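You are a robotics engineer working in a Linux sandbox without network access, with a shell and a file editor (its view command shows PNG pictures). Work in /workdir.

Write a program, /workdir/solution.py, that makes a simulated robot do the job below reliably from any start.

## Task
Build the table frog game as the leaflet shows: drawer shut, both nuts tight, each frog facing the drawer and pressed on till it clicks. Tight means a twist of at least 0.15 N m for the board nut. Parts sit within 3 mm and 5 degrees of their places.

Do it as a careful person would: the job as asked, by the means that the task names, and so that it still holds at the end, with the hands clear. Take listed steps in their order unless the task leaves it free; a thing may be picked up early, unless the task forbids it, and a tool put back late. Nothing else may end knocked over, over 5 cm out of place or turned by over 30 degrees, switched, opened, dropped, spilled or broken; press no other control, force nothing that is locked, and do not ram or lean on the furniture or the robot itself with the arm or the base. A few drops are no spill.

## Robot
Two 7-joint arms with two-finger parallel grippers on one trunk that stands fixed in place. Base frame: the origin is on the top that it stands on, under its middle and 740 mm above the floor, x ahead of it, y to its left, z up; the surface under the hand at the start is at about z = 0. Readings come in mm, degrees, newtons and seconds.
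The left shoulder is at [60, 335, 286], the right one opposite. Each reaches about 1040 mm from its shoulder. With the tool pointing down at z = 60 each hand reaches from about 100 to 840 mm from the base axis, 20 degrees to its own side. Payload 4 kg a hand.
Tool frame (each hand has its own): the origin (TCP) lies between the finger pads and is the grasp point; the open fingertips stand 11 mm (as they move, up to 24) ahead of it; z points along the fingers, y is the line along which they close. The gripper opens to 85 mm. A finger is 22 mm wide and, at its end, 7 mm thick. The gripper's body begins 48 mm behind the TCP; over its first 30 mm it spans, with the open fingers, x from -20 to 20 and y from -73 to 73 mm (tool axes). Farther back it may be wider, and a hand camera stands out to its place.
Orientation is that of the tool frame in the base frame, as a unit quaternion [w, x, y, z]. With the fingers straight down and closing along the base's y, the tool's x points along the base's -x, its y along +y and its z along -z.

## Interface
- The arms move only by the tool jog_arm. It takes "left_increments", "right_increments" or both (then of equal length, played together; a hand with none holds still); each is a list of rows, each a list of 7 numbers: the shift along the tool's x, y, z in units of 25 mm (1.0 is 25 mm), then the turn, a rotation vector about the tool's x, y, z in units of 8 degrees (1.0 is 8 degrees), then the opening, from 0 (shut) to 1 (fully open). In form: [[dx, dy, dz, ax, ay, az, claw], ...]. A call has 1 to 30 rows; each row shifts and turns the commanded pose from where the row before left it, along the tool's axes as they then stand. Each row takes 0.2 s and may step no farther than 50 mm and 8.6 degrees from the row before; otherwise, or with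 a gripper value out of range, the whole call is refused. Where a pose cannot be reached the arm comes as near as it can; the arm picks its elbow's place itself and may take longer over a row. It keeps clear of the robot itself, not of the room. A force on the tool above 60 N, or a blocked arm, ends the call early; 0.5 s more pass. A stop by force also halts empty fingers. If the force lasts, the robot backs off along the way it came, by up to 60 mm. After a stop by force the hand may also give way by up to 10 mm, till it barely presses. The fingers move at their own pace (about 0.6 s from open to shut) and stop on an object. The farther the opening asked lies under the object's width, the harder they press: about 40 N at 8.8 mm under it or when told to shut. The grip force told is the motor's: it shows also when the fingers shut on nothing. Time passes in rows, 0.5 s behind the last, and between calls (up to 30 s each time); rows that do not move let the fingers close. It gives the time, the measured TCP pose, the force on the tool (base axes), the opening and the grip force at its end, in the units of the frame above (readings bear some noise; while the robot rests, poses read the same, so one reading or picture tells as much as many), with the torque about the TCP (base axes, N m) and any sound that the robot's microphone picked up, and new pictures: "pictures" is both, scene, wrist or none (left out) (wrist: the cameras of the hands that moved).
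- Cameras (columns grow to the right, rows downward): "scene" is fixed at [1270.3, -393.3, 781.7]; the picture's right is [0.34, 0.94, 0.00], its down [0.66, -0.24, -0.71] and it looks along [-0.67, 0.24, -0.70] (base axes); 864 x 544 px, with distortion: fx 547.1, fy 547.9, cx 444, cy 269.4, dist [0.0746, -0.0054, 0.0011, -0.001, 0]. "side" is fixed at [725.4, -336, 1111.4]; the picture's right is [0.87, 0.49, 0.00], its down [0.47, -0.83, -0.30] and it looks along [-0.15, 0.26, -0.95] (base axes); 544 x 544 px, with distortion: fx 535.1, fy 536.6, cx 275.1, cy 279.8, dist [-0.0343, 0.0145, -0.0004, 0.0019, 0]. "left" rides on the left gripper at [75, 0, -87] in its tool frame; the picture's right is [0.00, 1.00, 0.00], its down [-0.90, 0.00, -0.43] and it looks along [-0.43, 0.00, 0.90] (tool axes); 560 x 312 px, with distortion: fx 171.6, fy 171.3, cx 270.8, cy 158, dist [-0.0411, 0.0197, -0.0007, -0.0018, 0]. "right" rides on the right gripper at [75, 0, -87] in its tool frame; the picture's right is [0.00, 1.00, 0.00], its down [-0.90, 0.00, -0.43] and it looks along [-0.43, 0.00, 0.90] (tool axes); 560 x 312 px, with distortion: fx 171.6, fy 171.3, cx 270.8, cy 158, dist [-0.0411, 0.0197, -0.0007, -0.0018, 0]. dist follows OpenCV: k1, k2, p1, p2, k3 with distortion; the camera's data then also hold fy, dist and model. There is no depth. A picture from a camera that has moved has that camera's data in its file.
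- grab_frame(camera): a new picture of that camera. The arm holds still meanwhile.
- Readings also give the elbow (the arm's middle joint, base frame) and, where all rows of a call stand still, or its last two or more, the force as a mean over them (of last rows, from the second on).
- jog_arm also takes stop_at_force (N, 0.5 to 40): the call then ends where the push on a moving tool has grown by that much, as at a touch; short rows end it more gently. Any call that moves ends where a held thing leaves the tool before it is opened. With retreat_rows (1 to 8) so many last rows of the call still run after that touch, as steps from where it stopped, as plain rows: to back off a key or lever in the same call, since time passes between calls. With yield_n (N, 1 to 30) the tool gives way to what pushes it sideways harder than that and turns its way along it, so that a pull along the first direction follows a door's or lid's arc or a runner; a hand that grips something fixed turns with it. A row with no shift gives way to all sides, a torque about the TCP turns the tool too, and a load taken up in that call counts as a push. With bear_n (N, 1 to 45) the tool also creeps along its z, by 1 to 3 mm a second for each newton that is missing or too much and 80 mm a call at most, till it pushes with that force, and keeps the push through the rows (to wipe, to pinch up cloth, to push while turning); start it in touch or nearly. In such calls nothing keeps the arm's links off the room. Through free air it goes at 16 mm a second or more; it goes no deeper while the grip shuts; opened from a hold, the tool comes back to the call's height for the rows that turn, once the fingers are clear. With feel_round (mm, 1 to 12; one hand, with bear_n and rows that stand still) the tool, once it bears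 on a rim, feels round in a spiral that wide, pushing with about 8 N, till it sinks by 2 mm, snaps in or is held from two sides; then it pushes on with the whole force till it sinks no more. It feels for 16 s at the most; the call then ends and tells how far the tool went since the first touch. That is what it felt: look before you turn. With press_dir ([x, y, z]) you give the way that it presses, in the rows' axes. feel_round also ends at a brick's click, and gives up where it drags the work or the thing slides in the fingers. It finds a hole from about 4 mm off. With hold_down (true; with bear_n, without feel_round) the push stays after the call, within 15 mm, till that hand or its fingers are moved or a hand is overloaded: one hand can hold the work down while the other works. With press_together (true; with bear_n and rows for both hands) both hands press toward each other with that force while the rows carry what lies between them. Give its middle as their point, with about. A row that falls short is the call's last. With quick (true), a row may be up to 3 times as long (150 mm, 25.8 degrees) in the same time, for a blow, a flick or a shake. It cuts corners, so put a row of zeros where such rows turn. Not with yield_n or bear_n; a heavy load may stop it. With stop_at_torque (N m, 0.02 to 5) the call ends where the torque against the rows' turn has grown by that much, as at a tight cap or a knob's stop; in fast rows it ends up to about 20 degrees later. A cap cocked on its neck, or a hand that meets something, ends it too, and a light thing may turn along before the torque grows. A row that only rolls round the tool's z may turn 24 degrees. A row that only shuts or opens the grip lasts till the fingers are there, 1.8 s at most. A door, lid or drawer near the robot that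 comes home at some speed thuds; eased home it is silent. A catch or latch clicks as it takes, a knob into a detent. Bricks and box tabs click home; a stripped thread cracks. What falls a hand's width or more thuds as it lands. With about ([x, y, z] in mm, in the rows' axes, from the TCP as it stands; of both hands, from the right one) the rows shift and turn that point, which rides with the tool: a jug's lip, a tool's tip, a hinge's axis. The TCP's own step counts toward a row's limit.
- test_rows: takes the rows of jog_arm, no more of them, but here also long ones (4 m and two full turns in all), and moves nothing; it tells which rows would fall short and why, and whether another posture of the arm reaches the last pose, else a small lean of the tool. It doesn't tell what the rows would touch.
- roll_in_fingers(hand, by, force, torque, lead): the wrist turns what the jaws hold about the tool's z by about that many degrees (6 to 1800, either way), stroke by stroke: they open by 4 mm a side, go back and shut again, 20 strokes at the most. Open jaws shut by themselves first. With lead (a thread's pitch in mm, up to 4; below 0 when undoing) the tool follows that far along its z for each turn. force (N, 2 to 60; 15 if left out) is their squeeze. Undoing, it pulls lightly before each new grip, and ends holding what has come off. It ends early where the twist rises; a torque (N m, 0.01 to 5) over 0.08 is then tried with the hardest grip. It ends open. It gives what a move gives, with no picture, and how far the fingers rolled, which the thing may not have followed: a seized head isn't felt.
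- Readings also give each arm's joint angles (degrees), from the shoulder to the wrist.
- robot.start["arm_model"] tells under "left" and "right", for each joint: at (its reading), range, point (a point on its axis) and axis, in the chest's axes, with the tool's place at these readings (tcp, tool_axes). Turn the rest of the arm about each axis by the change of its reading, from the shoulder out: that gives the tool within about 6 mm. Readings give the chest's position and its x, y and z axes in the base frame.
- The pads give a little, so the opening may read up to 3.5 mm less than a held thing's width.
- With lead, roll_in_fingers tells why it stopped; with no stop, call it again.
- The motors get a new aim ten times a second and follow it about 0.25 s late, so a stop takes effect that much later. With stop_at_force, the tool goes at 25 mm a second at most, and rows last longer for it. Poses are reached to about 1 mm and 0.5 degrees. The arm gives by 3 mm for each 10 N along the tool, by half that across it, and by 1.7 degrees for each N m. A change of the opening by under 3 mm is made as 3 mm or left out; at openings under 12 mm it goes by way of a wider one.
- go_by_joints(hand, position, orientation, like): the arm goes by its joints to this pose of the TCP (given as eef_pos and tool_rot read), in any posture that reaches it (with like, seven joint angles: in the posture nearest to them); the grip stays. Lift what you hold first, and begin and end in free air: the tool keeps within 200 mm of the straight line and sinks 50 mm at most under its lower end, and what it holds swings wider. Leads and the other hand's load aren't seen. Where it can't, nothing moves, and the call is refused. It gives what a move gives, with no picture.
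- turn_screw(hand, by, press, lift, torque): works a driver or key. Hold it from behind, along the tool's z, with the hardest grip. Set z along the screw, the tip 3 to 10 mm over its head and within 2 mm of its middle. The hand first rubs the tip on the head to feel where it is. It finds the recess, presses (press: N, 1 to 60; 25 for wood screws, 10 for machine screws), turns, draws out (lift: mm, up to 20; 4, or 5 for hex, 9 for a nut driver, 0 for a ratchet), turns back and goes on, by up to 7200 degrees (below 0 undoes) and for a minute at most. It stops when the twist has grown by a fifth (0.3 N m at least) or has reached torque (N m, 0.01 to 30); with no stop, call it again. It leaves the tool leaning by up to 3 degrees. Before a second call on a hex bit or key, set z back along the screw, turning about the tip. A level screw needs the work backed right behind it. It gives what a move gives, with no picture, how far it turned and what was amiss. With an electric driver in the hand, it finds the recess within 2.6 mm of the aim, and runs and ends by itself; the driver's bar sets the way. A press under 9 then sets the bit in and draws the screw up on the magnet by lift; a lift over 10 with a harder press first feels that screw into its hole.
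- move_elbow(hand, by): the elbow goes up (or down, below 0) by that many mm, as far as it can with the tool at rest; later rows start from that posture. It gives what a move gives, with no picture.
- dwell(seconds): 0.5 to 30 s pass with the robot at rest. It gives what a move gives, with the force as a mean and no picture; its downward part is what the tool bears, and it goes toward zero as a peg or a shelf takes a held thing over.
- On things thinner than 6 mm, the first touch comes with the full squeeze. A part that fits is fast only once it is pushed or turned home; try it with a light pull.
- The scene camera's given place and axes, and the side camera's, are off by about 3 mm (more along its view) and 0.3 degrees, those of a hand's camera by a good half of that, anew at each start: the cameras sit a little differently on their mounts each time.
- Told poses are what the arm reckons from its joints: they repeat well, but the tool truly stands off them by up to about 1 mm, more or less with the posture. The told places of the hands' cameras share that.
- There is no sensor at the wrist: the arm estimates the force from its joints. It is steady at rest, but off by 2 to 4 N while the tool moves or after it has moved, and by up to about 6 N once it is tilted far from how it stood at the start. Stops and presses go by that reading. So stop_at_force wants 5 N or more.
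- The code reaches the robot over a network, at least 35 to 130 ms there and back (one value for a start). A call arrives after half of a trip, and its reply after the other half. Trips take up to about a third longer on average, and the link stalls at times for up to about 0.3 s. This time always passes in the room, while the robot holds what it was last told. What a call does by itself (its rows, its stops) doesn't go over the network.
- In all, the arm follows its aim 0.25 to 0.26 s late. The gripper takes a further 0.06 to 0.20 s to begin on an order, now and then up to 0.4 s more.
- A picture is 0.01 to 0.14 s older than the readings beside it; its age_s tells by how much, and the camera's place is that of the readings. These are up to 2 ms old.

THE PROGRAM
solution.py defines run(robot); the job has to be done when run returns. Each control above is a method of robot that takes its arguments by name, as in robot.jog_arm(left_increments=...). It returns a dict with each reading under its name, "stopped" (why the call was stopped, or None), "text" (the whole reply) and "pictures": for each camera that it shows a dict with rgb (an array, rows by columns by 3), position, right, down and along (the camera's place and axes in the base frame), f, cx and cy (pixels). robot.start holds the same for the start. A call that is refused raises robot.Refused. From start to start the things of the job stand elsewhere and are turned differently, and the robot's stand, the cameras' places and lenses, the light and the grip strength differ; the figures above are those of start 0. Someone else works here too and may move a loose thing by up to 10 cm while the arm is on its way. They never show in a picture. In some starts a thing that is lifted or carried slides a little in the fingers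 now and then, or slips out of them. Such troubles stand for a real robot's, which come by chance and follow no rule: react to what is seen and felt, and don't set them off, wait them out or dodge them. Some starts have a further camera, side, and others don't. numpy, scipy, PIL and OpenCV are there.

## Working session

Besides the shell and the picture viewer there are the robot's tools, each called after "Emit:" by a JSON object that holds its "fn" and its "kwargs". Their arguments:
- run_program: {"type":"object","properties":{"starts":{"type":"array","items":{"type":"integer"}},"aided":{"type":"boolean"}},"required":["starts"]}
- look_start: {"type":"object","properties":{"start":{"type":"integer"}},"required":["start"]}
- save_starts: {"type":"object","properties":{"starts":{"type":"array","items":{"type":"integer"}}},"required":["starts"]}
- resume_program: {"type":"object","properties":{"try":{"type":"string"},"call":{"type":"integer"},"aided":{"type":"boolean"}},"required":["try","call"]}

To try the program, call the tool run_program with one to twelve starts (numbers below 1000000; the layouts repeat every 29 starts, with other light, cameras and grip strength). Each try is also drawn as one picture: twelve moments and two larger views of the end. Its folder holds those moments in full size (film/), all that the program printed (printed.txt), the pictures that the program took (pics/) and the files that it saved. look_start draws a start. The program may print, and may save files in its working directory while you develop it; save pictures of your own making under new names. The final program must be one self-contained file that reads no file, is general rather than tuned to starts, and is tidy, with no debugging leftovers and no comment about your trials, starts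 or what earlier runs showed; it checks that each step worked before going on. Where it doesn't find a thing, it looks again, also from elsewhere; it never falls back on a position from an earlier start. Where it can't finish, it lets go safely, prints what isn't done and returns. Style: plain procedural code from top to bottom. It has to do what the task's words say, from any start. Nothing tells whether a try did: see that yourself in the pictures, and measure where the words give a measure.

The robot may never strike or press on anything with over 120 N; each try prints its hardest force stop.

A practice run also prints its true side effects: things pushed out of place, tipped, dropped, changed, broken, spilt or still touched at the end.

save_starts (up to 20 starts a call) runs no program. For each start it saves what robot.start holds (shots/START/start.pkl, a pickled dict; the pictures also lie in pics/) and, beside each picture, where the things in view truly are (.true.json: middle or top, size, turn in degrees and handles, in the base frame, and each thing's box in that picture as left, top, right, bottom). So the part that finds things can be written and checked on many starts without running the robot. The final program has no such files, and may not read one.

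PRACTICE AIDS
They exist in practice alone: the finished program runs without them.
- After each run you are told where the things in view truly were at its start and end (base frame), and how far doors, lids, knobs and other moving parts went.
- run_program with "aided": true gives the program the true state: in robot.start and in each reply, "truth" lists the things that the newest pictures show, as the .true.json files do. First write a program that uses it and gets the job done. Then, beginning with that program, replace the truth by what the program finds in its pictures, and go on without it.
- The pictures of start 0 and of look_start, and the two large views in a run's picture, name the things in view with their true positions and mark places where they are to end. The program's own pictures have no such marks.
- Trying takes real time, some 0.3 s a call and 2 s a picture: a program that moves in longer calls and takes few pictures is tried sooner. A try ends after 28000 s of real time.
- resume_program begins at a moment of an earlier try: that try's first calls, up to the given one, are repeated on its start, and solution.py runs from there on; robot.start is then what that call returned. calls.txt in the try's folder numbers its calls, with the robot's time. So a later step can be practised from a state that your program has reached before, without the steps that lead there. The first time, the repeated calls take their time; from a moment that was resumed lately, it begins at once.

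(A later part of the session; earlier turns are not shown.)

```bash
cd /workdir && cat dev/f_move.py dev/g_see.py dev/x_dbg.py dev/t3.py tools/build.py tools/vw.py tools/lib.py
```

```text
# ---------------------------------------------------------------- moving

class Trouble(Exception):
    """A step didn't go as it should; it is tried anew."""


def call(control, **arguments):
    """Makes a call that moves the robot, keeps its readings and tells why it stopped, if it did."""
    try:
        S["now"] = getattr(S["robot"], control)(**arguments)
    except S["robot"].Refused as refusal:
        raise Trouble(f"{control} was refused: {refusal}")
    for hand in HANDS:
        name = held_by(hand)
        if name and opening_of(hand) < 0.3 * S["things"][name]["grip"]["width"]:
            put(name, pose_of(name))
            S["things"][name]["lost"] = True
            raise Trouble(f"the {name} slipped out of the fingers")
    return S["now"]["stopped"]


def play(hand, poses, **limits):
    """Leads the tool through the poses, a row for each."""
    steps = [inv(a) @ b for a, b in zip([tool(hand), *poses], poses)]
    rows = [[*step[:3, 3] / 25, *rotvec(step) / 8, S["claw"][hand] / 85] for step in steps]
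    return call("jog_arm", **{hand + "_increments": np.array(rows).tolist()}, **limits)


def glide(hand, *targets, pace=20.0, **limits):
    """Leads the tool along straight lines through the targets, by at most pace (mm) a row."""
    poses = [tool(hand)]
    for target in targets:
        start = poses[-1]
        far, angle = gap(start, target)
        count = int(max(far / pace, angle / 5)) + 1
        poses += [blend(start, target, (i + 1) / count) for i in range(count)]
    for first in range(1, len(poses), 30):
        stopped = play(hand, poses[first:first + 30], **limits)
        if stopped:
            return stopped
    return None


def set_claw(hand, opening):
    S["claw"][hand] = float(np.clip(opening, 0, 85))
    play(hand, [tool(hand)])


def swing(hand, start, goal, depth=0):
    """Goes by the joints, in pieces whose tool path stays near a straight line."""
    T = forward(hand, np.linspace(start, goal, 13))[2]
    straight = np.linspace(T[0, :3, 3], T[-1, :3, 3], 13)
    bowed = np.linalg.norm(T[:, :3, 3] - straight, axis=1).max() > 140 or T[:, 2, 3].min() < T[[0, -1], 2, 3].min() - 30
    if bowed and depth < 3:
        swing(hand, start, (start + goal) / 2, depth + 1)
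        swing(hand, (start + goal) / 2, goal, depth + 1)
        return
    x, y, z, w = Rotation.from_matrix(T[-1, :3, :3]).as_quat()
    stopped = call("go_by_joints", hand=hand, position=T[-1, :3, 3].tolist(), orientation=[w, x, y, z], like=goal.tolist())
    if stopped:
        raise Trouble(stopped)


def travel(hand, goal):
    """Brings the arm into the goal posture, clear of everything."""
    if np.abs(goal - joints(hand)).max() < 1:
        return
    way = route(hand, goal)
    if way is None:
        raise Trouble(f"no free way for the {hand} arm")
    for posture in way:
        swing(hand, joints(hand), posture)


def reach(hand, poses):
    """The best posture for each of these tool poses and its cost, which is infinite where the hand has no room."""
    still = thing_blocks(*HANDS) + POST + [column(other(hand)), S["ground"]]
    room = clearance(poses, hand_blocks(opening_of(hand)) + blocks_on(hand), still + [column(hand)])
    Q, cost = postures_for(hand, np.array(poses)[:, None], still)
    return Q, cost + np.where(room > 20, 0, np.inf)


def go_to(hand, poses):
    """Goes to the first of the tool poses that has room and can be reached; tells whether there was one."""
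    Q, cost = reach(hand, poses)
    cost = cost + 3 * np.arange(len(poses))
    if np.isfinite(cost.min()):
        travel(hand, Q[cost.argmin()])
    return np.isfinite(cost.min())


def park(hand):
    """Takes an arm out of the other's way."""
    side = 1 if hand == "left" else -1
    spot = flat(300, 450 * side, 180 + 30 * side, 430) @ DOWN
    if gap(tool(hand), spot)[0] > 60:
        go_to(hand, [spot, raised(spot, 50), shift(50, 0, 0) @ spot])


# ---------------------------------------------------------------- looking

MOUNT = np.array([[0, -0.9023, -0.4311, 75], [1, 0, 0, 0], [0, -0.4311, 0.9023, -87], [0, 0, 0, 1]])


def make_view(camera, picture):
    """A picture with its camera's pose and lens, and the parts of the robot that hide things in it."""
    pose = shift(*picture["position"])
    pose[:3, :3] = Rotation.from_matrix(np.column_stack([picture["right"], picture["down"], picture["along"]])).as_matrix()
    view = {"camera": camera, "rgb": picture["rgb"], "soft": cv2.GaussianBlur(np.float32(picture["rgb"]), (0, 0), 0.6),
            "K": np.array([[picture["f"], 0, picture["cx"]], [0, picture.get("fy", picture["f"]), picture["cy"]], [0, 0, 1]]),
            "dist": np.array(picture.get("dist", np.zeros(5)), float), "pose": pose,
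            "screens": POST + [column(hand) for hand in HANDS]}
    if camera in HANDS:
        view["tool"] = pose @ inv(MOUNT)
        view["pose"] = pose @ S["mount"][camera]
        view["screens"] += placed(view["tool"], hand_blocks(opening_of(camera))[:11])
        S["bias"][camera] = view["tool"][:3, 3] - S["now"][camera + "_eef_pos"]
    view["screens"] += [b for hand in HANDS if hand != camera for b in arm_blocks(hand, joints(hand))]
    return view


def look(camera):
    return make_view(camera, S["robot"].grab_frame(camera=camera)["pictures"][camera])


def aimed(point, distance, yaw, lean=0.0):
    """The tool pose, turned by yaw and leaning toward its camera, from which that looks at a point so far off."""
    R = turn("z", yaw) @ DOWN @ turn("y", lean)
    return shift(*point) @ R @ shift(*-distance * MOUNT[:3, 2] - MOUNT[:3, 3])


def begin(robot):
    S.update(robot=robot, now=robot.start, things={}, failures={}, ground=TABLE, bias={hand: np.zeros(3) for hand in HANDS},
             mount={hand: np.eye(4) for hand in HANDS}, claw={hand: 85.0 for hand in HANDS},
             arm={hand: read_arm(robot.start["arm_model"][hand], np.array(robot.start["chest position"])) for hand in HANDS})


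def overview(aside=0):
    """Pictures of the whole table from both hands, turned by aside degrees, and from the fixed cameras."""
    views = []
    for hand, side in zip(HANDS, (1, -1)):
        park(other(hand))
        for x, y, distance, yaw, lean in ((780, 60, 500, -15, 40), (450, 130, 450, 0, 25), (90, 170, 450, 20, 0)):
            if go_to(hand, [aimed((x, y * side, 0), distance + more, 180 + (yaw + aside) * side, lean) for more in (0, 40, 80)]):
                views.append(look(hand))
    park("right")
    return views + [look(camera) for camera in S["robot"].start["pictures"] if camera not in HANDS]


def views_round(point, count, distance, hand=None):
    """Pictures of a point from several sides, taken by this hand or else by a free one that can get there."""
    poses = np.array([aimed(point, distance + more, yaw, lean) for more in (0, 70) for yaw in range(0, 360, 30) for lean in (10, -10)])
    screens = POST + [b for b in thing_blocks(*HANDS) if b[0][2, 3] > 60]
    blind = np.array([hidden(eye, point + np.array([[0, 0, 10.0]]), screens, 20)[0] for eye in (poses @ MOUNT)[:, :3, 3]])
    hand = hand or min(HANDS, key=lambda h: np.sort(reach(h, poses)[1] + 60 * blind)[:8].clip(0, 200).sum() + 2000 * bool(held_by(h)))
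    park(other(hand))
    Q, cost = reach(hand, poses)
    cost = cost + 60 * blind + np.repeat([0, 20], len(poses) // 2)
    views = []
    while len(views) < count and np.isfinite(cost.min()):
        i = np.argmin(cost + 0.1 * np.abs(Q - joints(hand)).max(1))
        if route(hand, Q[i]) is not None:
            travel(hand, Q[i])
            views.append(look(hand))
            cost += 120 * np.exp(-np.array([gap(poses[i], T)[1] / 70 for T in poses]) ** 2)
        cost[i] = np.inf
    return views


import pickle, time, sys, os
np.set_printoptions(precision=2, suppress=True, linewidth=170)
def P(T):
    return '[%.1f %.1f %.1f | yaw %.1f tilt %.1f]' % (*T[:3, 3], yaw_of(T), np.degrees(np.arccos(min(1, abs(T[2, 2])))))
def D(T):
    return '[%.2f %.2f %.2f | %.2f %.2f %.2f]' % (*T[:3, 3], *rotvec(T))
def DBG(*a):
    line = '%6.1f c%d ' % (S['now'].get('t', 0), S.get('calls', 0)) + ' '.join(str(x) for x in a)
    if S.get('log'): open('log.txt', 'a').write(line + '\n')
    else: print(line)
TRUE_KIND = {'frog game cabinet': 'cabinet', 'lane drawer': 'drawer', 'lane divider': 'divider', 'painted backboard': 'backboard', 'hole board': 'board', 'mill wheel': 'wheel', 'board nut': 'nut', 'big brass frog': 'big frog', 'small brass frog': 'small frog', 'leaflet': 'leaflet', 'board holder': 'holder'}
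def things_from_truth(truth):
    S['things'] = {}
    count = {}
    for t in truth:
        k = TRUE_KIND[t['name']]; count[k] = count.get(k, 0) + 1
        name = k + ' %d' % count[k] if k in ('divider', 'nut', 'small frog') else k
        T = flat(*t['centre'][:2], t['yaw'], 10 if k in ('divider', 'backboard') else 0)
        S['things'][name] = {'kind': k, 'on': None, 'pose': T, 'true': t}
    if 'holder' not in S['things']:
        S['things']['holder'] = {'kind': 'holder', 'on': None, 'pose': pose_of('backboard') @ shift(0, -50, -10)}
def save_view(name, view):
    pickle.dump({k: v for k, v in view.items() if k != 'soft'}, open(name + '.pkl', 'wb'))
class Spy:
    """counts calls and logs stops"""
    def __init__(self, robot): self.robot = robot; self.Refused = robot.Refused; self.start = robot.start
    def __getattr__(self, name):
        def f(**k):
            S['calls'] = S.get('calls', 0) + 1
            try: r = getattr(self.robot, name)(**k)
            except self.Refused as e:
                S['calls'] -= 1; DBG('    REFUSED', name, e, {a: np.round(b, 1) for a, b in k.items() if 'increments' not in a and a != 'hand'}, 'from', joints(k['hand']) if 'hand' in k else ''); raise
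            extra = [l for l in r.get('text', '').split('\n') if l and not l.startswith(('left_', 'right_', 't:', 'chest')) and 'joints allow' not in l] if name != 'grab_frame' else []
            if r.get('stopped') or extra: DBG('    <%s>' % name, {a: b for a, b in k.items() if 'increments' not in a and a not in ('position', 'orientation', 'like')}, ' / '.join(extra).replace('the force on the tool changed by as much as was asked', 'touch').replace("; the commanded pose now lies on the row's line, as far along as the tool came", '')[:600])
            return r
        return f
_look = look
def look(camera):
    v = _look(camera)
    S['pics'] = S.get('pics', 0) + 1
    if S.get('log'):
        w = {k: x for k, x in v.items() if k not in ('soft',)}; w['things'] = {n: dict(t) for n, t in S['things'].items()}; w['poses'] = {n: pose_of(n) for n in S['things']}; w['S'] = {k: x for k, x in S.items() if k not in ('robot', 'now', 'ground')}
        pickle.dump(w, open('v%04d.pkl' % S['calls'], 'wb'))
    return v
def checkpoint(name):
    pickle.dump({k: v for k, v in S.items() if k not in ('robot', 'now', 'ground')}, open('ck_%s.pkl' % name.replace(' ', '_'), 'wb'))
    DBG('== checkpoint', name, 'cpu %.0f' % time.process_time(), 'pics', S.get('pics'))
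def dev_begin(robot, ck=None):
    if ck:
        d = pickle.load(open(ck, 'rb')); S.update(d.get('S', d)); S.update(robot=Spy(robot), now=robot.start, ground=TABLE)
        robot.start.setdefault('pictures', {}); robot.start['pictures'] = dict.fromkeys(['scene'])
    else: begin(Spy(robot))
    S['log'] = True
def run(robot):
    dev_begin(robot)
    try:
        survey(); checkpoint('survey')
        place_cabinet(); checkpoint('cabinet')
        fit_drawer(); checkpoint('drawer')
    except Trouble as t: print('TROUBLE', t); DBG('TROUBLE', t)
import sys,glob
LIB=['a_math','b_kin','c_shapes','c_parts','d_edges','e_space','f_move','g_see','h_find','i_handle','j_job']
import os
def source(*tails):
    return ''.join(open(f'/workdir/dev/{f}.py').read() for f in LIB+list(tails) if os.path.exists(f'/workdir/dev/{f}.py'))
if __name__=='__main__':
    open('/workdir/solution.py','w').write(source(*sys.argv[1:]))
# usage: vw.py run_start cols scale names(comma|all|none) call call ...   (crop with name list if 'c' prefix)
exec(open('/workdir/tools/lib.py').read())
run,cols,sc,which=sys.argv[1],int(sys.argv[2]),float(sys.argv[3]),sys.argv[4]
crop=which.startswith('@'); which=which.lstrip('@')
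ims=[]; have=[int(n[1:]) for n in names(run,'v0')+names(run,'v1')]
calls=[]
for a in sys.argv[5:]:
    if '-' in a: lo,hi=map(int,a.split('-')); calls+=[c for c in have if lo<=c<=hi]
    else: calls.append(max(c for c in have if c<=int(a)))
for c in calls:
    v=V(run,'v%04d'%c); ns=list(v['poses']) if which=='all' else [] if which=='none' else which.split(',')
    items=[(KINDS[v['things'][n]['kind']],v['poses'][n],[b for m in v['poses'] if m!=n for b in placed(v['poses'][m],KINDS[v['things'][m]['kind']]['blocks'])]) for n in ns]
    ims.append(draw(v,items,s=sc,crop='auto' if crop else None))
mont(ims,cols,1,'/workdir/v/m.png',labels=calls)
import sys,pickle,glob,os,json
sys.path.insert(0,'/workdir/tools')
from mont import mont
import build
exec(compile(build.source('x_dbg'),'/tmp/lib_src.py','exec')); open('/tmp/lib_src.py','w').write(build.source('x_dbg'))
class Fake:
    class Refused(Exception): pass
def true_things(s):
    out={}
    for f in sorted(glob.glob(f'/workdir/shots/{s}/pics/*.true.json')):
        for t in json.load(open(f))['things']: out[(t['name'],tuple(t['centre']))]=t
    return list(out.values())
def load_start(s):
    r=Fake(); r.start=pickle.load(open(f'/workdir/shots/{s}/start.pkl','rb')); begin(r); things_from_truth(true_things(s)); return r
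def rundir(run):
    a=str(run).split('_'); return glob.glob('/workdir/runs/%03d_start%s'%(int(a[0]),a[1] if len(a)>1 else '*'))[0]
def V(run,n):
    v=pickle.load(open(rundir(run)+f'/{n}.pkl','rb')); v['soft']=cv2.GaussianBlur(np.float32(v['rgb']),(0,0),0.6); return v
def names(run,pre): return [os.path.basename(f)[:-4] for f in sorted(glob.glob(rundir(run)+f'/{pre}*.pkl'))]
def draw(v,items=(),s=2,crop=None,pad=25,blocks=()):
    im=cv2.resize(v['rgb'][...,::-1],None,fx=s,fy=s,interpolation=cv2.INTER_CUBIC); allp=[]
    for it in items:
        part,T=it[:2]
        p,a=visible_outline(v,part,T,it[2] if len(it)>2 else ())
        if not len(p): continue
        uv=project(v,apply(T,p))[0]; allp.append(uv)
        for q in uv: cv2.circle(im,(int((q[0]+.5)*s*16-8),int((q[1]+.5)*s*16-8)),14,(255,0,255),-1,cv2.LINE_AA,4)
    for fr,hf,r in blocks:
        hf=hf+r; o=cage(-hf[0],hf[0],-hf[1],hf[1],-hf[2],hf[2],1.5); uv,d=project(v,apply(fr,o[:,:3]))
        for q in uv[d>10]: cv2.circle(im,(int((q[0]+.5)*s),int((q[1]+.5)*s)),0,(0,255,0),-1)
    if isinstance(crop,str) and allp:
        a=np.vstack(allp); crop=[*np.maximum(a.min(0)-pad,0).astype(int),*(a.max(0)+pad).astype(int)]
    if crop is not None and not isinstance(crop,str): im=im[int(max(0,crop[1])*s):int(crop[3]*s),int(max(0,crop[0])*s):int(crop[2]*s)]
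    return im
```

```bash
cd /workdir && cat dev/h_find.py
```

```text
# ---------------------------------------------------------------- finding things by their colours

EVIDENCE = np.array([  # for a colour that is expected (row), what it counts when this one is seen (column)
    # unknown grey white red brown wood brass green blue
    [0, 0, 0, 0, 0, 0, 0, 0, 0],
    [0, 0, 0, 0, 0, 0, 0, 0, 0],
    [0, -0.4, 1, -0.3, -0.3, -0.3, -0.3, -0.3, -0.3],
    [0, -1, -0.5, 1, 0.2, -0.4, -0.4, -0.5, -0.5],
    [0, -1, -1, 0.4, 1, 0.2, -0.3, -0.5, -0.5],
    [0, -1, -1, -0.4, 0.2, 1, 0.3, -0.5, -0.5],
    [0, -1, -0.2, -0.3, 0.3, 0.7, 1, -0.5, -0.5],
    [0, -0.7, -1, -0.3, -0.3, -0.3, -0.3, 1, -0.3],
    [0, -0.7, -1, 0, -0.3, -0.3, 0, 0, 1],
    [0, 0.3, 1, -1, -1, -1, -1, -1, -1],
    [0, -0.4, -0.7, 0.5, 0.5, 0.5, 1, 1, 0.3]])

MIDDLE = np.array([450.0, 0.0, 0.0])  # of what the arms can reach
AWAY = shift(0, 0, -5000)  # the pose of a thing that has not been found


def colours_in(view):
    """Each pixel's colour, judged against the table's grey."""
    if "colours" not in view:
        table = np.mgrid[0:900:12, -350:350:12, 0:1].reshape(3, -1).T.astype(float)
        table = table[in_picture(view, *project(view, table))]
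        table = table[~hidden(view["pose"][:3, 3], table, view["screens"] + thing_blocks(), 5)]
        seen = sample(view["soft"], project(view, table)[0]) if len(table) > 50 else view["soft"].reshape(-1, 3)
        plain = (np.ptp(seen, axis=1) < 0.38 * seen.max(1)) & (seen.max(1) > 30)
        grey = np.median(seen[plain], 0) if plain.any() else 128
        hue, saturation, value = cv2.split(cv2.cvtColor(np.float32(view["soft"] / grey), cv2.COLOR_RGB2HSV))
        by_hue = np.array([RED, BROWN, WOOD, BRASS, UNKNOWN, GREEN, UNKNOWN, BLUE, UNKNOWN, RED])
        colours = by_hue[np.digitize(hue, [9.5, 21.5, 31, 60, 95, 180, 195, 265, 335])]
        plain = saturation < np.where(colours >= GREEN, 0.17, 0.24)
        colours[plain] = np.where(value > 1.3, WHITE, GREY)[plain]
        colours[value < np.where(plain, 0.3, 0.14)] = UNKNOWN
        view["colours"] = colours
    return view["colours"]


def colours_at(view, points, screens, only=np.arange(9) > 0):
    """The colours seen toward these points; unknown where something known stands before them."""
    pixels, depth = project(view, points)
    inside = in_picture(view, pixels, depth)
    colours = np.zeros(len(points), int)
    colours[inside] = colours_in(view)[tuple(np.round(pixels[inside]).astype(int).T[::-1])]
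    ask = np.flatnonzero(only[colours])
    colours[ask[hidden(view["pose"][:3, 3], points[ask], view["screens"] + screens, 3)]] = UNKNOWN
    return colours, inside


def level_grid(centre, cell, count):
    """A square of count by count points round the centre, at its height."""
    steps = (np.arange(count) - count // 2) * cell
    return np.stack(np.meshgrid(steps, steps, [0], indexing="ij"), -1).reshape(-1, 3) + centre


def main_colour(skin):
    return np.bincount(skin[skin[:, 3] != BROWN, 3].astype(int)).argmax()


def likely_spots(views, skin, cell, centre, radius, screens, count):
    """Where, within the radius round the centre, the pictures agree in showing the skin's main colour amid grey."""
    main = main_colour(skin)
    cell = max(1.5 * cell, radius / 130)
    size = 2 * int(radius / cell) + 1
    grid = level_grid([*centre[:2], np.median(skin[skin[:, 3] == main, 2])], cell, size)
    colours, inside = map(np.array, zip(*(colours_at(view, grid, screens, EVIDENCE[main] > 0.5) for view in views)))
    votes, grey = ((seen.sum(0) / (inside.sum(0) + 0.3 * len(views))).reshape(size, size) ** 2
                   for seen in (EVIDENCE[main][colours] > 0.5, colours == GREY))
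    width = skin[:, :2].std(0).mean() / cell
    votes = ndimage.gaussian_filter(votes, width) - ndimage.gaussian_filter(votes, 2.5 * width)
    votes *= 0.02 + ndimage.gaussian_filter(grey, 2.5 * width)
    peaks = np.flatnonzero((votes == ndimage.maximum_filter(votes, int(3 * width) + 2)) & (votes > 1e-4))
    return grid[peaks[np.argsort(-votes.ravel()[peaks])[:count]]]


def best_views(views, spot, cell, screens):
    """The few views that show the spot largest, most from above and least hidden."""
    near = level_grid(spot, 4 * cell, 5)
    worth = [np.mean(colours_at(view, near, screens)[0] != UNKNOWN) ** 2 * view["K"][0, 0] ** 0.7
             * (view["pose"][2, 3] - spot[2]) / np.sum((view["pose"][:3, 3] - spot) ** 2) for view in views]
    return [views[i] for i in np.argsort(worth)[::-1][:3] if worth[i] >= 0.4 * max(worth)]


def match(view, skin, cell, spot, yaws, screens):
    """How well the view shows the skin, for each turn and each shift on a grid round the spot: 1 at best."""
    size = 64
    eye = view["pose"][:3, 3] - spot
    seen = colours_at(view, level_grid(spot, cell, size), screens)[0].reshape(size, size)
    scale = eye[2] / np.maximum(eye[2] - (skin[:, 2] - spot[2]), 20)
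    turned = np.exp(1j * np.radians(yaws))[:, None] * (skin[:, 0] + 1j * skin[:, 1])
    cast = (complex(*eye[:2]) * (1 - scale) + turned * scale) / cell
    rows, columns = (np.clip(np.round(c).astype(int) + size // 2, 0, size - 1) for c in (cast.real, cast.imag))
    drawn = np.zeros((len(yaws), size, size), np.uint8)
    drawn[np.arange(len(yaws))[:, None], rows, columns] = skin[:, 3]
    own = np.unique(drawn)[1:]
    around = ndimage.maximum_filter(drawn > 0, (1, 5, 5)) & (drawn == 0)
    pairs = [(drawn == c, EVIDENCE[c][seen]) for c in own] + [(around, -0.5 * (seen > GREY) - 0.5 * (EVIDENCE[own].max(0)[seen] > 0.5))]
    total = sum(np.conj(fft.rfft2(np.float32(a))) * fft.rfft2(np.float32(b)) for a, b in pairs)
    return fft.fftshift(fft.irfft2(total), (1, 2))[:, 20:45, 20:45] / (drawn > 0).sum((1, 2))[:, None, None]


def skin_on(name):
    """The coloured surface of a thing with all that it bears."""
    back = inv(pose_of(name))
    return np.concatenate([moved_skin(back @ pose_of(n), kind_of(n)["skin"]) for n in S["things"] if rides(n, name)])


def on_table(part, T):
    """The nearest pose in which the part rests on the table."""
    rest = max(part["rests"], key=lambda rest: rest[2, :3] @ T[2, :3])
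    frame = T @ inv(rest)
    return flat(*frame[:2, 3], yaw_of(frame)) @ rest


def refine(views, part, T, spreads, screens, reaches=(8, 5, 3, 2, 1.5), axes=np.eye(4)):
    """Fits a pose by shifts and turns along these axes; returns it and the share of the outline that is found."""
    middle = shift(*apply(T, part["middle"]) - axes[:3, 3]) @ axes
    rest = inv(middle) @ T
    x, share = fit_outline([(view, part, lambda x: middle @ nudge(x) @ rest, screens) for view in views], spreads, reaches)
    return middle @ nudge(x) @ rest, share


def refine_on_table(views, part, T, screens, reaches=(8, 5, 3, 2, 1.5)):
    T = on_table(part, T)
    rocking = 0.15 if T[2, 2] > 0.9 else 2.5
    return refine(views, part, T, [6, 6, 0.6, rocking, rocking, 6 if part["symmetry"] > 10 else 0.01], screens, reaches)


def best_fit(fit, T, step, enough):
    """Starts a fit from T, then from a step to each side of it, as it may have caught on a neighbouring edge."""
    best = fit(T)
    for aside in np.concatenate([np.diag([step, step, 6]), -np.diag([step, step, 6])]):
        if best[1] < enough:
            best = max(best, fit(T @ flat(*aside)), key=lambda result: result[1])
    return best


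def search(name, views, centre, radius, count):
    """For the likeliest spots round the centre: how well the thing fits there, and in which pose; the best first."""
    part, skin, screens = kind_of(name), skin_on(name), thing_blocks(name)
    cell, yaws = part["cell"], np.arange(0, part["symmetry"], 10.0)
    middle = skin[skin[:, 3] == main_colour(skin), :3].mean(0)
    rests = [shift(*-apply(rest, middle) * [1, 1, 0]) @ rest for rest in part["rests"]]
    results = []
    for spot in likely_spots(views, moved_skin(rests[-1], skin), cell, centre, radius, screens, count):
        best, matches, fits = best_views(views, spot, cell, screens), [], []
        for rest in rests:
            lying = moved_skin(rest, skin)
            scores = np.mean([match(view, lying[np.argsort(lying[:, 2])], cell, spot, yaws, screens) for view in best], 0)
            tops = scores.max((1, 2))
            for i in np.flatnonzero((tops >= np.roll(tops, 1)) & (tops >= np.roll(tops, -1))):
                offset = (np.array(np.unravel_index(scores[i].argmax(), scores[i].shape)) - 12) * cell
                matches.append((float(tops[i]), flat(*spot[:2] + offset, yaws[i]) @ rest))
        matches.sort(key=lambda m: -m[0])
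        for score, T in matches[:5]:
            if score > max(0.05, matches[0][0] - 0.2):
                T, share = refine_on_table(best, part, T, screens, (5, 3, 2, 1.5))
                fits.append((0.5 * score + share, T, score, share))
        for _, T, score, _ in sorted(fits, key=lambda f: -f[0])[:1]:
            T, share = best_fit(lambda T: refine_on_table(best, part, T, screens), T, cell, 0.75 if cell > 3 else 0)
            results.append((0.5 * score + share, T, score, share))
    return sorted(results, key=lambda f: -f[0])


def find_in(views, name, centre, radius):
    """Looks for a thing in these pictures and, once the hands may go low, makes sure of it from close by."""
    part = kind_of(name)
    put(name, AWAY)
    for merit, T, *more in search(name, views, centre, radius, 6)[:4]:
        DBG('  far', name, '%.2f %.2f %.2f' % (merit, *more), P(T))
        if S["ground"] is TABLE:
            middle, distance = apply(T, part["middle"]), 180 + 10 * part["cell"]
            close = [view for view in views if np.linalg.norm(apply(view["pose"], (0, 0, distance)) - middle) < 80]
            if len(close) < 2:
                put(name, T)
                close = views_round(middle, 2, distance)
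                views += close
                put(name, AWAY)
            merit, T, *more = (search(name, close, middle, 110, 3) + [(0, T, 0, 0)])[0] if close else (0, T, 0, 0)
            DBG('  near', name, '%.2f %.2f %.2f' % (merit, *more), P(T))
        if merit > (0.82 if S["ground"] is TABLE else 0.58):
            put(name, T)
            return True
    return False


def find_leaflet(views):
    """Puts the leaflet where its print is seen best, and tells whether its outline lies there too."""
    part, size = KINDS["leaflet"], 128
    cell, skin = part["cell"], part["skin"]
    seen = {z: np.array([colours_at(view, level_grid(MIDDLE + z * UP, cell, size), [])[0] for view in views]) for z in set(skin[:, 2])}
    layers = [(EVIDENCE[int(c)][seen[z]].sum(0) / (np.sum(seen[z] > 0, 0) + 1.5)).reshape(size, size) for z, c in skin[:, 2:]]
    yaws = np.arange(0, 360, 4)
    steps = [np.round(apply(turn("z", yaw), skin[:, :3])[:, :2] / cell).astype(int) for yaw in yaws]
    scores = np.array([sum(np.roll(layer, -step, (0, 1)) for layer, step in zip(layers, row)) for row in steps])
    i, *place = np.unravel_index(scores.argmax(), scores.shape)
    T, share = refine_on_table(views, part, flat(*MIDDLE[:2] + (np.array(place) - size // 2) * cell, yaws[i]), [], (12, 8, 5, 3, 2))
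    DBG('  leaflet %.1f %.2f' % (scores.max(), share), P(T))
    put("leaflet", T)
    return share > 0.3


def find(name, views):
    """Looks for a thing all over the table: in these pictures first, then in new ones from elsewhere."""
    for aside in (0, 50, -50, 100):
        if aside or not views:
            views[:] = overview(aside)
        if find_leaflet(views) if name == "leaflet" else find_in(views, name, MIDDLE, 750):
            return
    raise Trouble(f"the {name} isn't to be seen")


def find_again(name):
    """Looks for a thing that isn't where it was: first round its last place, then everywhere."""
    last = pose_of(name)[:3, 3] * [1, 1, 0]
    if pose_of(name)[2, 3] < -1000 or not find_in(views_round(last, 2, 320), name, last, 200):
        find(name, [])


def calibrate(hand):
    """Finds how a hand's camera sits on its mount, from pictures of the cabinet from four sides."""
    def fit(T):
        shots = [(view, KINDS["cabinet"], lambda x, eye=view["pose"]: eye @ nudge(x[:6]) @ inv(eye) @ T @ flat(*x[6:]),
                  thing_blocks("cabinet")) for view in views]
        x, share = fit_outline(shots, [2, 2, 3, 0.25, 0.25, 0.25, 8, 8, 3], (10, 6, 4, 3, 2, 1.5))
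        return (inv(nudge(x[:6])), T @ flat(*x[6:])), share

    for _ in range(3):
        views = views_round(apply(pose_of("cabinet"), (0, 0, 50)), 4, 230, hand)
        (mount, T), share = best_fit(fit, pose_of("cabinet"), 8, 0.8)
        DBG('  mount', hand, D(mount), P(T), '%.2f' % share)
        if share > 0.65:
            S["mount"][hand] = mount
            put("cabinet", T)
            return
        for _, T, *more in search("cabinet", views[-1:], pose_of("cabinet")[:3, 3], 200, 1):
            put("cabinet", T)
    raise Trouble("the cabinet isn't to be seen clearly")


def known_table():
    """The outline round all things and the arms' feet: the table is sure to reach that far."""
    points = [apply(pose_of(name), kind_of(name)["skin"][:, :3]) for name in S["things"]]
    points += [ring(*column(hand)[0][:3, 3], 50)[:, :3] for hand in HANDS]
    return cv2.convexHull(np.float32(np.concatenate(points)[:, :2]))


def survey():
    """Finds every thing on the table, and how the cameras sit on the hands."""
    for name in ("leaflet", "cabinet", "holder", "drawer", "board", "wheel", "big frog", "small frog 1", "small frog 2", "nut 1", "nut 2"):
        S["things"][name] = {"kind": name.rstrip(" 12"), "on": None, "pose": AWAY}
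    names = list(S["things"])
    for name, y in (("divider 1", -50), ("divider 2", 0), ("backboard", 50)):
        S["things"][name] = {"kind": name.rstrip(" 12"), "on": "holder", "pose": shift(0, y, 10)}
    for hand in HANDS:
        glide(hand, raised(tool(hand), max(0, 340 - tool(hand)[2, 3])), pace=40)
    S["ground"], views = UNSEEN, []
    for name in names[:5]:
        find(name, views)
    S["ground"] = TABLE
    for hand in HANDS[::-1]:
        calibrate(hand)
    for name in names[5:]:
        find(name, views)
    S["table"] = known_table()
```

```bash
cd /workdir && cat dev/i_handle.py dev/j_job.py; cat /tmp/t14.py; cat tools/layouts.py
```

```text
# ---------------------------------------------------------------- choosing a hand and a grip

def options_for(name):
    """Each grip of a thing with each hand; those that went wrong before cost more."""
    return [{**grip, "hand": hand, "key": (name, hand, i), "cost": grip["cost"] + S["failures"].get((name, hand, i), 0)}
            for hand in HANDS for i, grip in enumerate(kind_of(name)["grips"])]


def off_table(poses, option):
    """Whether the hand keeps off the table at each of these tool poses."""
    blocks = hand_blocks(option["width"])
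    return (clearance(poses, blocks[:10], [TABLE]) > 0.5) & (clearance(poses, blocks[10:], [TABLE]) > 8)


def workable(name, options, track, stage):
    """The options with which a thing can be led along a track of its poses, and be let go at the end; the best first.

    Each gets, under the stage's name, the posture to begin in: "take" goes the way backward, "put" forward."""
    found = []
    for hand in HANDS:
        still = thing_blocks(name, *HANDS) + POST + [column(other(hand))]
        mine = [option for option in options if option["hand"] == hand and off_table(track[-1] @ option["pose"], option)[0]]
        paths = np.array([[T @ o["pose"] for T in track] + [backed(track[-1] @ o["pose"], d) for d in (20, 45, 70)] for o in mine])
        rooms = np.array([clearance(path, hand_blocks(o["gape"]), still + [column(hand)]).min() for o, path in zip(mine, paths)])
        free = np.flatnonzero(rooms > 0.5)
        if len(free):
            Q, costs = postures_for(hand, paths[free] if stage == "take" else paths[free, ::-1], still + [TABLE])
            found += [{**mine[i], stage: q, "cost": mine[i]["cost"] + cost + 3 * max(0, 8 - rooms[i])}
                      for i, q, cost in zip(free, Q, costs) if np.isfinite(cost)]
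    return sorted(found, key=lambda option: option["cost"])


def downward(T):
    return [raised(T, 70), raised(T, 25), T]


def on_known_table(spots, inset):
    """Which spots lie so far inside the part of the table that is known: among the things and the arms' feet."""
    return np.array([cv2.pointPolygonTest(S["table"], spot.tolist(), True) > inset for spot in spots])


def table_poses(inset, step, turns):
    spots = level_grid(MIDDLE, step, 1500 // step)[:, :2]
    return np.array([shift(*spot) for spot in spots[on_known_table(spots, inset)]])[:, None] @ [turn("z", yaw) for yaw in turns]


def awkwardness(spots):
    """Grows where an arm has to stretch for a spot, or to fold."""
    far = np.linalg.norm(np.reshape(spots, (-1, 1, 2)) - [S["arm"][hand]["points"][1, :2] for hand in HANDS], axis=2)
    return 0.1 * np.maximum(0, far.max(1) - 560) + 0.2 * np.maximum(0, 330 - far.min(1))


def free_poses(name, rest, reserved):
    """Poses in which a thing could rest on the table, clear of everything, the roomy and handy ones first."""
    skin = apply(rest, kind_of(name)["skin"][:, :3])
    middle, half = (skin.max(0) + skin.min(0))[:2] / 2, np.ptp(skin, axis=0)[:2] / 2
    frames = table_poses(10 + half.min() / 2, 20, yaw_of(pose_of("cabinet")) + np.arange(0, 360, 45)).reshape(-1, 4, 4)
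    still = thing_blocks(name, *HANDS) + POST + [column(hand) for hand in HANDS]
    room = clearance(frames, [block(-half[0], half[0], -half[1], half[1], 0, 150)], still + list(reserved), 80.0)
    cost = awkwardness(frames[:, :2, 3]) - 0.4 * room + 0.01 * np.linalg.norm(frames[:, :2, 3] - pose_of(name)[:2, 3], axis=1)
    cost += np.random.default_rng(sum(S["failures"].values())).uniform(0, 15, len(cost))
    return [frames[i] @ shift(*-middle) @ rest for i in np.argsort(cost) if room[i] > 8]


def plan_stopover(name, taking, wanted, reserved):
    """A grip, and a pose on the table from which one of the wanted grips can be had, or from which it can be stood up."""
    part = kind_of(name)
    lying = max(part["rests"], key=lambda rest: rest[2, :3] @ pose_of(name)[2, :3])
    standing = [option for option in options_for(name) if off_table(np.array([np.eye(4), lying]) @ option["pose"], option).all()]
    for rest, later in ((np.eye(4), wanted), (lying, standing)):
        first = [option for option in taking if off_table(rest @ option["pose"], option)[0]][:8]
        plans = []
        for T in free_poses(name, rest, reserved)[:80] if first and later else []:
            putting = workable(name, first, downward(T), "put")
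            again = putting and workable(name, later[:10], downward(T)[1:], "take")
            if again:
                plans.append((putting[0]["cost"] + again[0]["cost"] + len(plans), putting[0], T))
            if len(plans) == 8:
                break
        if plans:
            return min(plans, key=lambda plan: plan[0])
    return np.inf, None, None


# ---------------------------------------------------------------- taking and putting

def root_of(name):
    on = S["things"][name]["on"]
    return name if on is None or on in HANDS else root_of(on)


def locate(view, name):
    """Corrects the pose of a thing on the table, or of one on it, by a picture; tells whether it was there."""
    root, part = root_of(name), kind_of(name)
    within = inv(pose_of(root)) @ pose_of(name)
    T = on_table(kind_of(root), pose_of(root)) @ within
    rocking = 0.2 if T[2, 2] > 0.9 else 2.5
    spreads = [3, 3, 0.8, rocking, rocking, 3 if part["symmetry"] > 10 else 0.01]
    screens = [b for n in S["things"] if n != name for b in placed(pose_of(n), kind_of(n)["blocks"])]
    T, share = best_fit(lambda T: refine([view], part, T, spreads, screens, (4, 3, 2, 1.5)), T, 4, 0.6)
    DBG('  locate', name, '%.2f' % share, D(inv(pose_of(name)) @ T))
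    if share > 0.5:
        put(root, T @ inv(within))
    return share > 0.5


def see_held(view, hand):
    """Corrects, by a picture, how a thing sits in the fingers."""
    name = held_by(hand)
    part = kind_of(name)
    spreads = [2.5, 0.6, 2.5, 1.5, 3, 1.5 if part["symmetry"] > 10 else 0.01]
    fit = lambda T: refine([view], part, T, spreads, thing_blocks(name), (8, 5, 3, 2, 1.5), tool(hand))
    T, share = best_fit(fit, pose_of(name), 4, 0.6)
    DBG('  held', name, '%.2f' % share, D(S["things"][name]["grip"]["pose"] @ inv(inv(T) @ tool(hand))))
    if share > 0.45:
        put(name, T, hand)
    return share > 0.45


def let_go(hand):
    """Opens the fingers and draws the hand back; what it held stays on the table unless it is told otherwise."""
    name = held_by(hand)
    put(name, pose_of(name))
    set_claw(hand, S["things"][name]["grip"]["gape"])
    glide(hand, backed(tool(hand), 70), pace=15)


def pick(name, option):
    """Takes a thing with this hand and grip, and lifts it."""
    hand = option["hand"]
    S["failures"][option["key"]] = S["failures"].get(option["key"], 0) + 15
    DBG('pick', name, option["key"], '%.0f' % option["cost"], P(pose_of(name)), P(pose_of(name) @ option["pose"]))
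    park(other(hand))
    set_claw(hand, option["gape"])
    travel(hand, option["take"])
    planned = pose_of(name)
    if not locate(look(hand), name) or gap(planned, pose_of(name))[0] > 15:
        S["things"][root_of(name)]["lost"] = True
        raise Trouble(f"the {name} isn't where it was")
    grasp = pose_of(name) @ option["pose"]
    glide(hand, backed(grasp, 60), backed(grasp, 30), pace=12)
    glide(hand, grasp, pace=5, stop_at_force=10)
    arrived = gap(tool(hand), grasp)[0] < 3
    if arrived:
        set_claw(hand, 0)
    DBG('  grasp', D(inv(grasp) @ tool(hand)), 'opening', opening_of(hand), 'of', option["width"], S["now"][hand + "_ft_force"])
    if not arrived or abs(opening_of(hand) - option["width"] + 1) > 4.5:
        set_claw(hand, option["gape"])
        glide(hand, backed(tool(hand), 70), pace=15)
        raise Trouble(f"the fingers didn't get hold of the {name}")
    S["things"][name].update(on=hand, pose=inv(option["pose"]), grip=option)
    glide(hand, raised(tool(hand), 25), pace=6)
    glide(hand, backed(tool(hand), 45), pace=12)
    S["failures"][option["key"]] -= 15
    see_held(look(hand), hand)


def holding(name, T):
    """The tool pose that brings a held thing into this pose."""
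    return T @ inv(S["things"][name]["pose"])


def set_down(hand, T):
    """Lowers the held thing onto the table."""
    name = held_by(hand)
    see_held(look(hand), hand)
    glide(hand, holding(name, raised(T, 60)), holding(name, raised(T, 20)), pace=12)
    glide(hand, holding(name, raised(T, -2)), pace=4, stop_at_force=7)
    DBG('  set down', name, D(inv(T) @ pose_of(name)), S["now"][hand + "_ft_force"])
    if pose_of(name)[2, 3] - T[2, 3] > 7:
        glide(hand, raised(tool(hand), 60), pace=12)
        raise Trouble(f"something is in the way under the {name}")
    let_go(hand)
    put(name, on_table(kind_of(name), pose_of(name)))
    S["things"][name]["lost"] = not locate(look(hand), name)


def carry(name, option):
    """Takes a thing, unless the hand has it already, and brings it to the start of the option's track."""
    if not held_by(option["hand"]):
        pick(name, option)
    travel(option["hand"], option["put"])


def takings(name, options):
    """Of these options, the ones by which a thing can be taken now; or the one by which it is held."""
    thing = S["things"][name]
    if thing["on"] in HANDS:
        return [{**thing["grip"], "pose": inv(thing["pose"]), "cost": 0}]
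    return workable(name, options, downward(pose_of(name))[1:], "take")


def move_aside(name, wanted, reserved=()):
    _, option, T = plan_stopover(name, takings(name, options_for(name)), wanted, reserved)
    if option is None:
        raise Trouble(f"there is no way to move the {name} to a free spot")
    DBG('stopover', name, P(T))
    carry(name, option)
    set_down(option["hand"], T)


def fetch(name, track):
    """Brings a thing to the start of a track, in a grip that can lead it along that; returns the hand."""
    for _ in range(4):
        if S["things"][root_of(name)].pop("lost", False):
            find_again(root_of(name))
        ending = workable(name, [option for option in options_for(name) if option["final"]], track, "put")
        direct = workable(name, [option for option in takings(name, ending) if option["final"]], track, "put")
        DBG('fetch', name, len(ending), len(direct), ['%.0f' % o["cost"] for o in direct[:3]])
        if direct:
            carry(name, direct[0])
            return direct[0]["hand"]
        if not ending:
            break
        move_aside(name, ending)
    raise Trouble(f"no grip leads the {name} to its place")


def aim(hand, base, goal):
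    """Brings the held thing into a pose given in another thing's frame, by pictures that show them both."""
    name = held_by(hand)
    for _ in range(3):
        view = look(hand)
        if not see_held(view, hand):
            DBG('  held not seen')
        if not locate(view, base):
            S["things"]["cabinet"]["lost"] = True
            raise Trouble(f"the {base} isn't where it was")
        far, angle = gap(pose_of(name), pose_of(base) @ goal)
        DBG('  aim', D(inv(pose_of(base) @ goal) @ pose_of(name)))
        glide(hand, holding(name, pose_of(base) @ goal), pace=8, **({"stop_at_force": 12} if far < 30 else {}))
        if far < 3 and angle < 1.5:
            return


def left_to_go(name, home, way):
    return float((home[:3, 3] - pose_of(name)[:3, 3]) @ way)


# ---------------------------------------------------------------- the job

CORRIDOR = block(-100, 100, -255, -75, 0, 150)  # what the drawer needs before the cabinet
DRAWER = shift(0, -25, 12)  # the places of the parts in the cabinet's frame
BOARD = shift(0, -12.5, 62)


def drawer_track(cabinet):
    return [cabinet @ shift(0, -out, up) @ DRAWER for out, up in ((140, 70), (140, 1), (90, 1), (50, 1))]


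def plan_workplace():
    """A pose for the cabinet with room before it for the drawer, and the loose things that are in the way there."""
    now = on_table(KINDS["cabinet"], pose_of("cabinet"))
    poses = np.concatenate([[now], *table_poses(80, 25, range(0, 360, 15))])
    cost = awkwardness(poses[:, :2, 3]) + 0.01 * np.linalg.norm(poses[:, :2, 3] - now[:2, 3], axis=1) + 25
    cost[0] -= 25
    room = [block(-95, 95, -75, 75, 0, 150), CORRIDOR]
    loose = [name for name, thing in S["things"].items() if thing["kind"] in ("board", "wheel", "nut", "big frog", "small frog")]
    fixed = clearance(poses, room, thing_blocks("cabinet", *loose) + POST + [column(hand) for hand in HANDS], 60.0)
    cost += np.where((fixed > 8) & on_known_table((poses @ shift(0, -170))[:, :2, 3], 50), 0.3 * (60 - fixed), np.inf)
    keep = np.flatnonzero(np.isfinite(cost))
    in_way = np.array([clearance(poses[keep], room, placed(pose_of(name), kind_of(name)["blocks"])) < 8 for name in loose])
    cost = cost[keep] + np.array([50 if name == "board" else 25 for name in loose]) @ in_way
    taking = takings("cabinet", options_for("cabinet"))
    things = S["things"]
    for i in np.argsort(cost)[:40]:
        T, blocking = poses[keep[i]], [name for name, hit in zip(loose, in_way[:, i]) if hit]
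        S["things"] = {name: dict(thing) for name, thing in things.items() if name not in blocking}
        movable = keep[i] == 0 or workable("cabinet", taking, downward(T), "put")
        put("cabinet", T)
        usable = movable and workable("drawer", [o for o in options_for("drawer") if o["final"]], drawer_track(T), "put")
        S["things"] = things
        if usable:
            DBG('workplace', P(T), 'stay' if keep[i] == 0 else 'move', blocking, '%.0f' % cost[i])
            return T, blocking, keep[i] > 0
    raise Trouble("there is no room to work on the cabinet")


def place_cabinet():
    for _ in range(6):
        T, blocking, move = plan_workplace()
        if blocking:
            wanted = [option for option in options_for(blocking[0]) if option["final"]]
            move_aside(blocking[0], sorted(wanted, key=lambda o: o["cost"]), placed(T, [block(-95, 95, -75, 75, 0, 150), CORRIDOR]))
        elif move:
            set_down(fetch("cabinet", downward(T)), T)
        else:
            return
    raise Trouble("the cabinet didn't get to a place with room")


def fit_drawer():
    hand = fetch("drawer", drawer_track(pose_of("cabinet")))
    aim(hand, "cabinet", shift(0, -140, 30) @ DRAWER)
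    aim(hand, "cabinet", shift(0, -133, 2) @ DRAWER)
    glide(hand, holding("drawer", pose_of("cabinet") @ shift(0, -50, 2) @ DRAWER), pace=5, stop_at_force=8)
    DBG('  slid', D(inv(pose_of("cabinet") @ DRAWER) @ pose_of("drawer")), S["now"][hand + "_ft_force"])
    let_go(hand)
    look(hand)
exec(open('/workdir/tools/lib.py').read())
for s in map(int,sys.argv[1:]):
    load_start(s); S['failures']={}
    for n,t in S['things'].items():
        if t['kind']=='board': t['pose']=t['pose']
        if 'frog' in n and t['true']['tilt']>30: t['pose']=t['pose']@shift(0,0,0)@shift(*-apply(KINDS[t['kind']]['rests'][1],KINDS[t['kind']]['middle'])*[1,1,0])@KINDS[t['kind']]['rests'][1]
        if n=='drawer': t['pose']=t['pose']
    S["table"]=known_table()
    t=time.time()
    try:
        T,bl,mv=plan_workplace()
        for b in bl: S['things'].pop(b)
        put('cabinet',T)
        ending=workable('drawer',[o for o in options_for('drawer') if o['final']],drawer_track(T),'put')
        tk=takings('drawer',options_for('drawer')); d=takings('drawer',ending)
        r='direct %.0f'%d[0]['cost'] if d else 'stop %.0f'%plan_stopover('drawer',tk,ending,())[0]
        print('   ',s,'%.1fs'%(time.time()-t),len(ending),len(tk),r)
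    except Trouble as e: print(s,e)
exec(open('/workdir/tools/lib.py').read())
import json
def things(s):
    out={}
    best=[]
    for c in ('scene','side','left','right'):
        f=f'/workdir/shots/{s}/pics/000_{c}.true.json'
        if os.path.exists(f):
            for t in json.load(open(f))['things']:
                k=(t['name'],tuple(t['centre']))
                out[k]=t
    return list(out.values())
def top(s,sc=0.3):
    W,H=int(1400*sc),int(1250*sc); im=np.full((H,W,3),235,np.uint8)
    def px(p): return (int((700-p[1])*sc),int((1100-p[0])*sc))
    col={'frog game cabinet':(0,140,0),'lane drawer':(0,0,200),'lane divider':(0,200,220),'painted backboard':(200,50,0),'hole board':(120,120,120),'mill wheel':(0,0,255),'board nut':(0,100,160),'big brass frog':(200,0,200),'small brass frog':(200,0,200),'leaflet':(0,0,0),'board holder':(30,60,90)}
    for t in things(s):
        T=flat(*t['centre'][:2],t['yaw']); a,b=np.array(t['size'][:2])/2
        c=apply(T,[[-a,-b,0],[a,-b,0],[a,b,0],[-a,b,0]])
        cv2.polylines(im,[np.array([px(p) for p in c])],True,col.get(t['name'],(0,0,0)),1,cv2.LINE_AA)
        if t['name'] in('frog game cabinet','lane drawer','leaflet','hole board'): cv2.line(im,px(c[0]),px(c[1]),col[t['name']],3)
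    for p in ((0,0),(60,330),(60,-330)): cv2.circle(im,px(p),int(50*sc),(0,0,0),-1)
    cv2.putText(im,str(s),(4,16),0,0.6,(0,0,0),2); cv2.rectangle(im,(0,0),(W-1,H-1),(0,0,0))
    return im
if __name__=='__main__':
    mont([top(s,0.25) for s in range(29)],6,1,'/workdir/v/m.png')
    for s in range(29): print(s,len(things(s)),end='; ')
```

```bash
cd /workdir && ls . v runs runs/011_start20 | head -150
```

```text
.:
dev
pics
runs
shots
solution.py
start0
tools
v

runs:
003_start0
004_start0
005_start6
006_start17
006_start9
007_start20
008_start27
009_start0
009_start13
009_start17
009_start2
009_start22
009_start24
009_start6
009_start9
010_start0
010_start2
010_start22
010_start24
010_start6
010_start9
011_start0
011_start20
011_start25
011_start4
012_start0
013_start0

runs/011_start20:
calls.txt
ck_cabinet.pkl
ck_drawer.pkl
ck_survey.pkl
film
film.png
log.txt
pics
printed.txt
solution.py
v0005.pkl
v0007.pkl
v0009.pkl
v0012.pkl
v0014.pkl
v0016.pkl
v0018.pkl
v0019.pkl
v0021.pkl
v0023.pkl
v0025.pkl
v0027.pkl
v0030.pkl
v0032.pkl
v0034.pkl
v0036.pkl
v0038.pkl
v0041.pkl
v0045.pkl
v0047.pkl
v0051.pkl
v0053.pkl
v0055.pkl
v0057.pkl
v0062.pkl
v0064.pkl
v0068.pkl
v0074.pkl
v0077.pkl
v0082.pkl
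v0086.pkl
v0092.pkl
v0095.pkl
v0097.pkl
v0099.pkl
v0101.pkl
v0106.pkl

v:
m.png
m2.png
```

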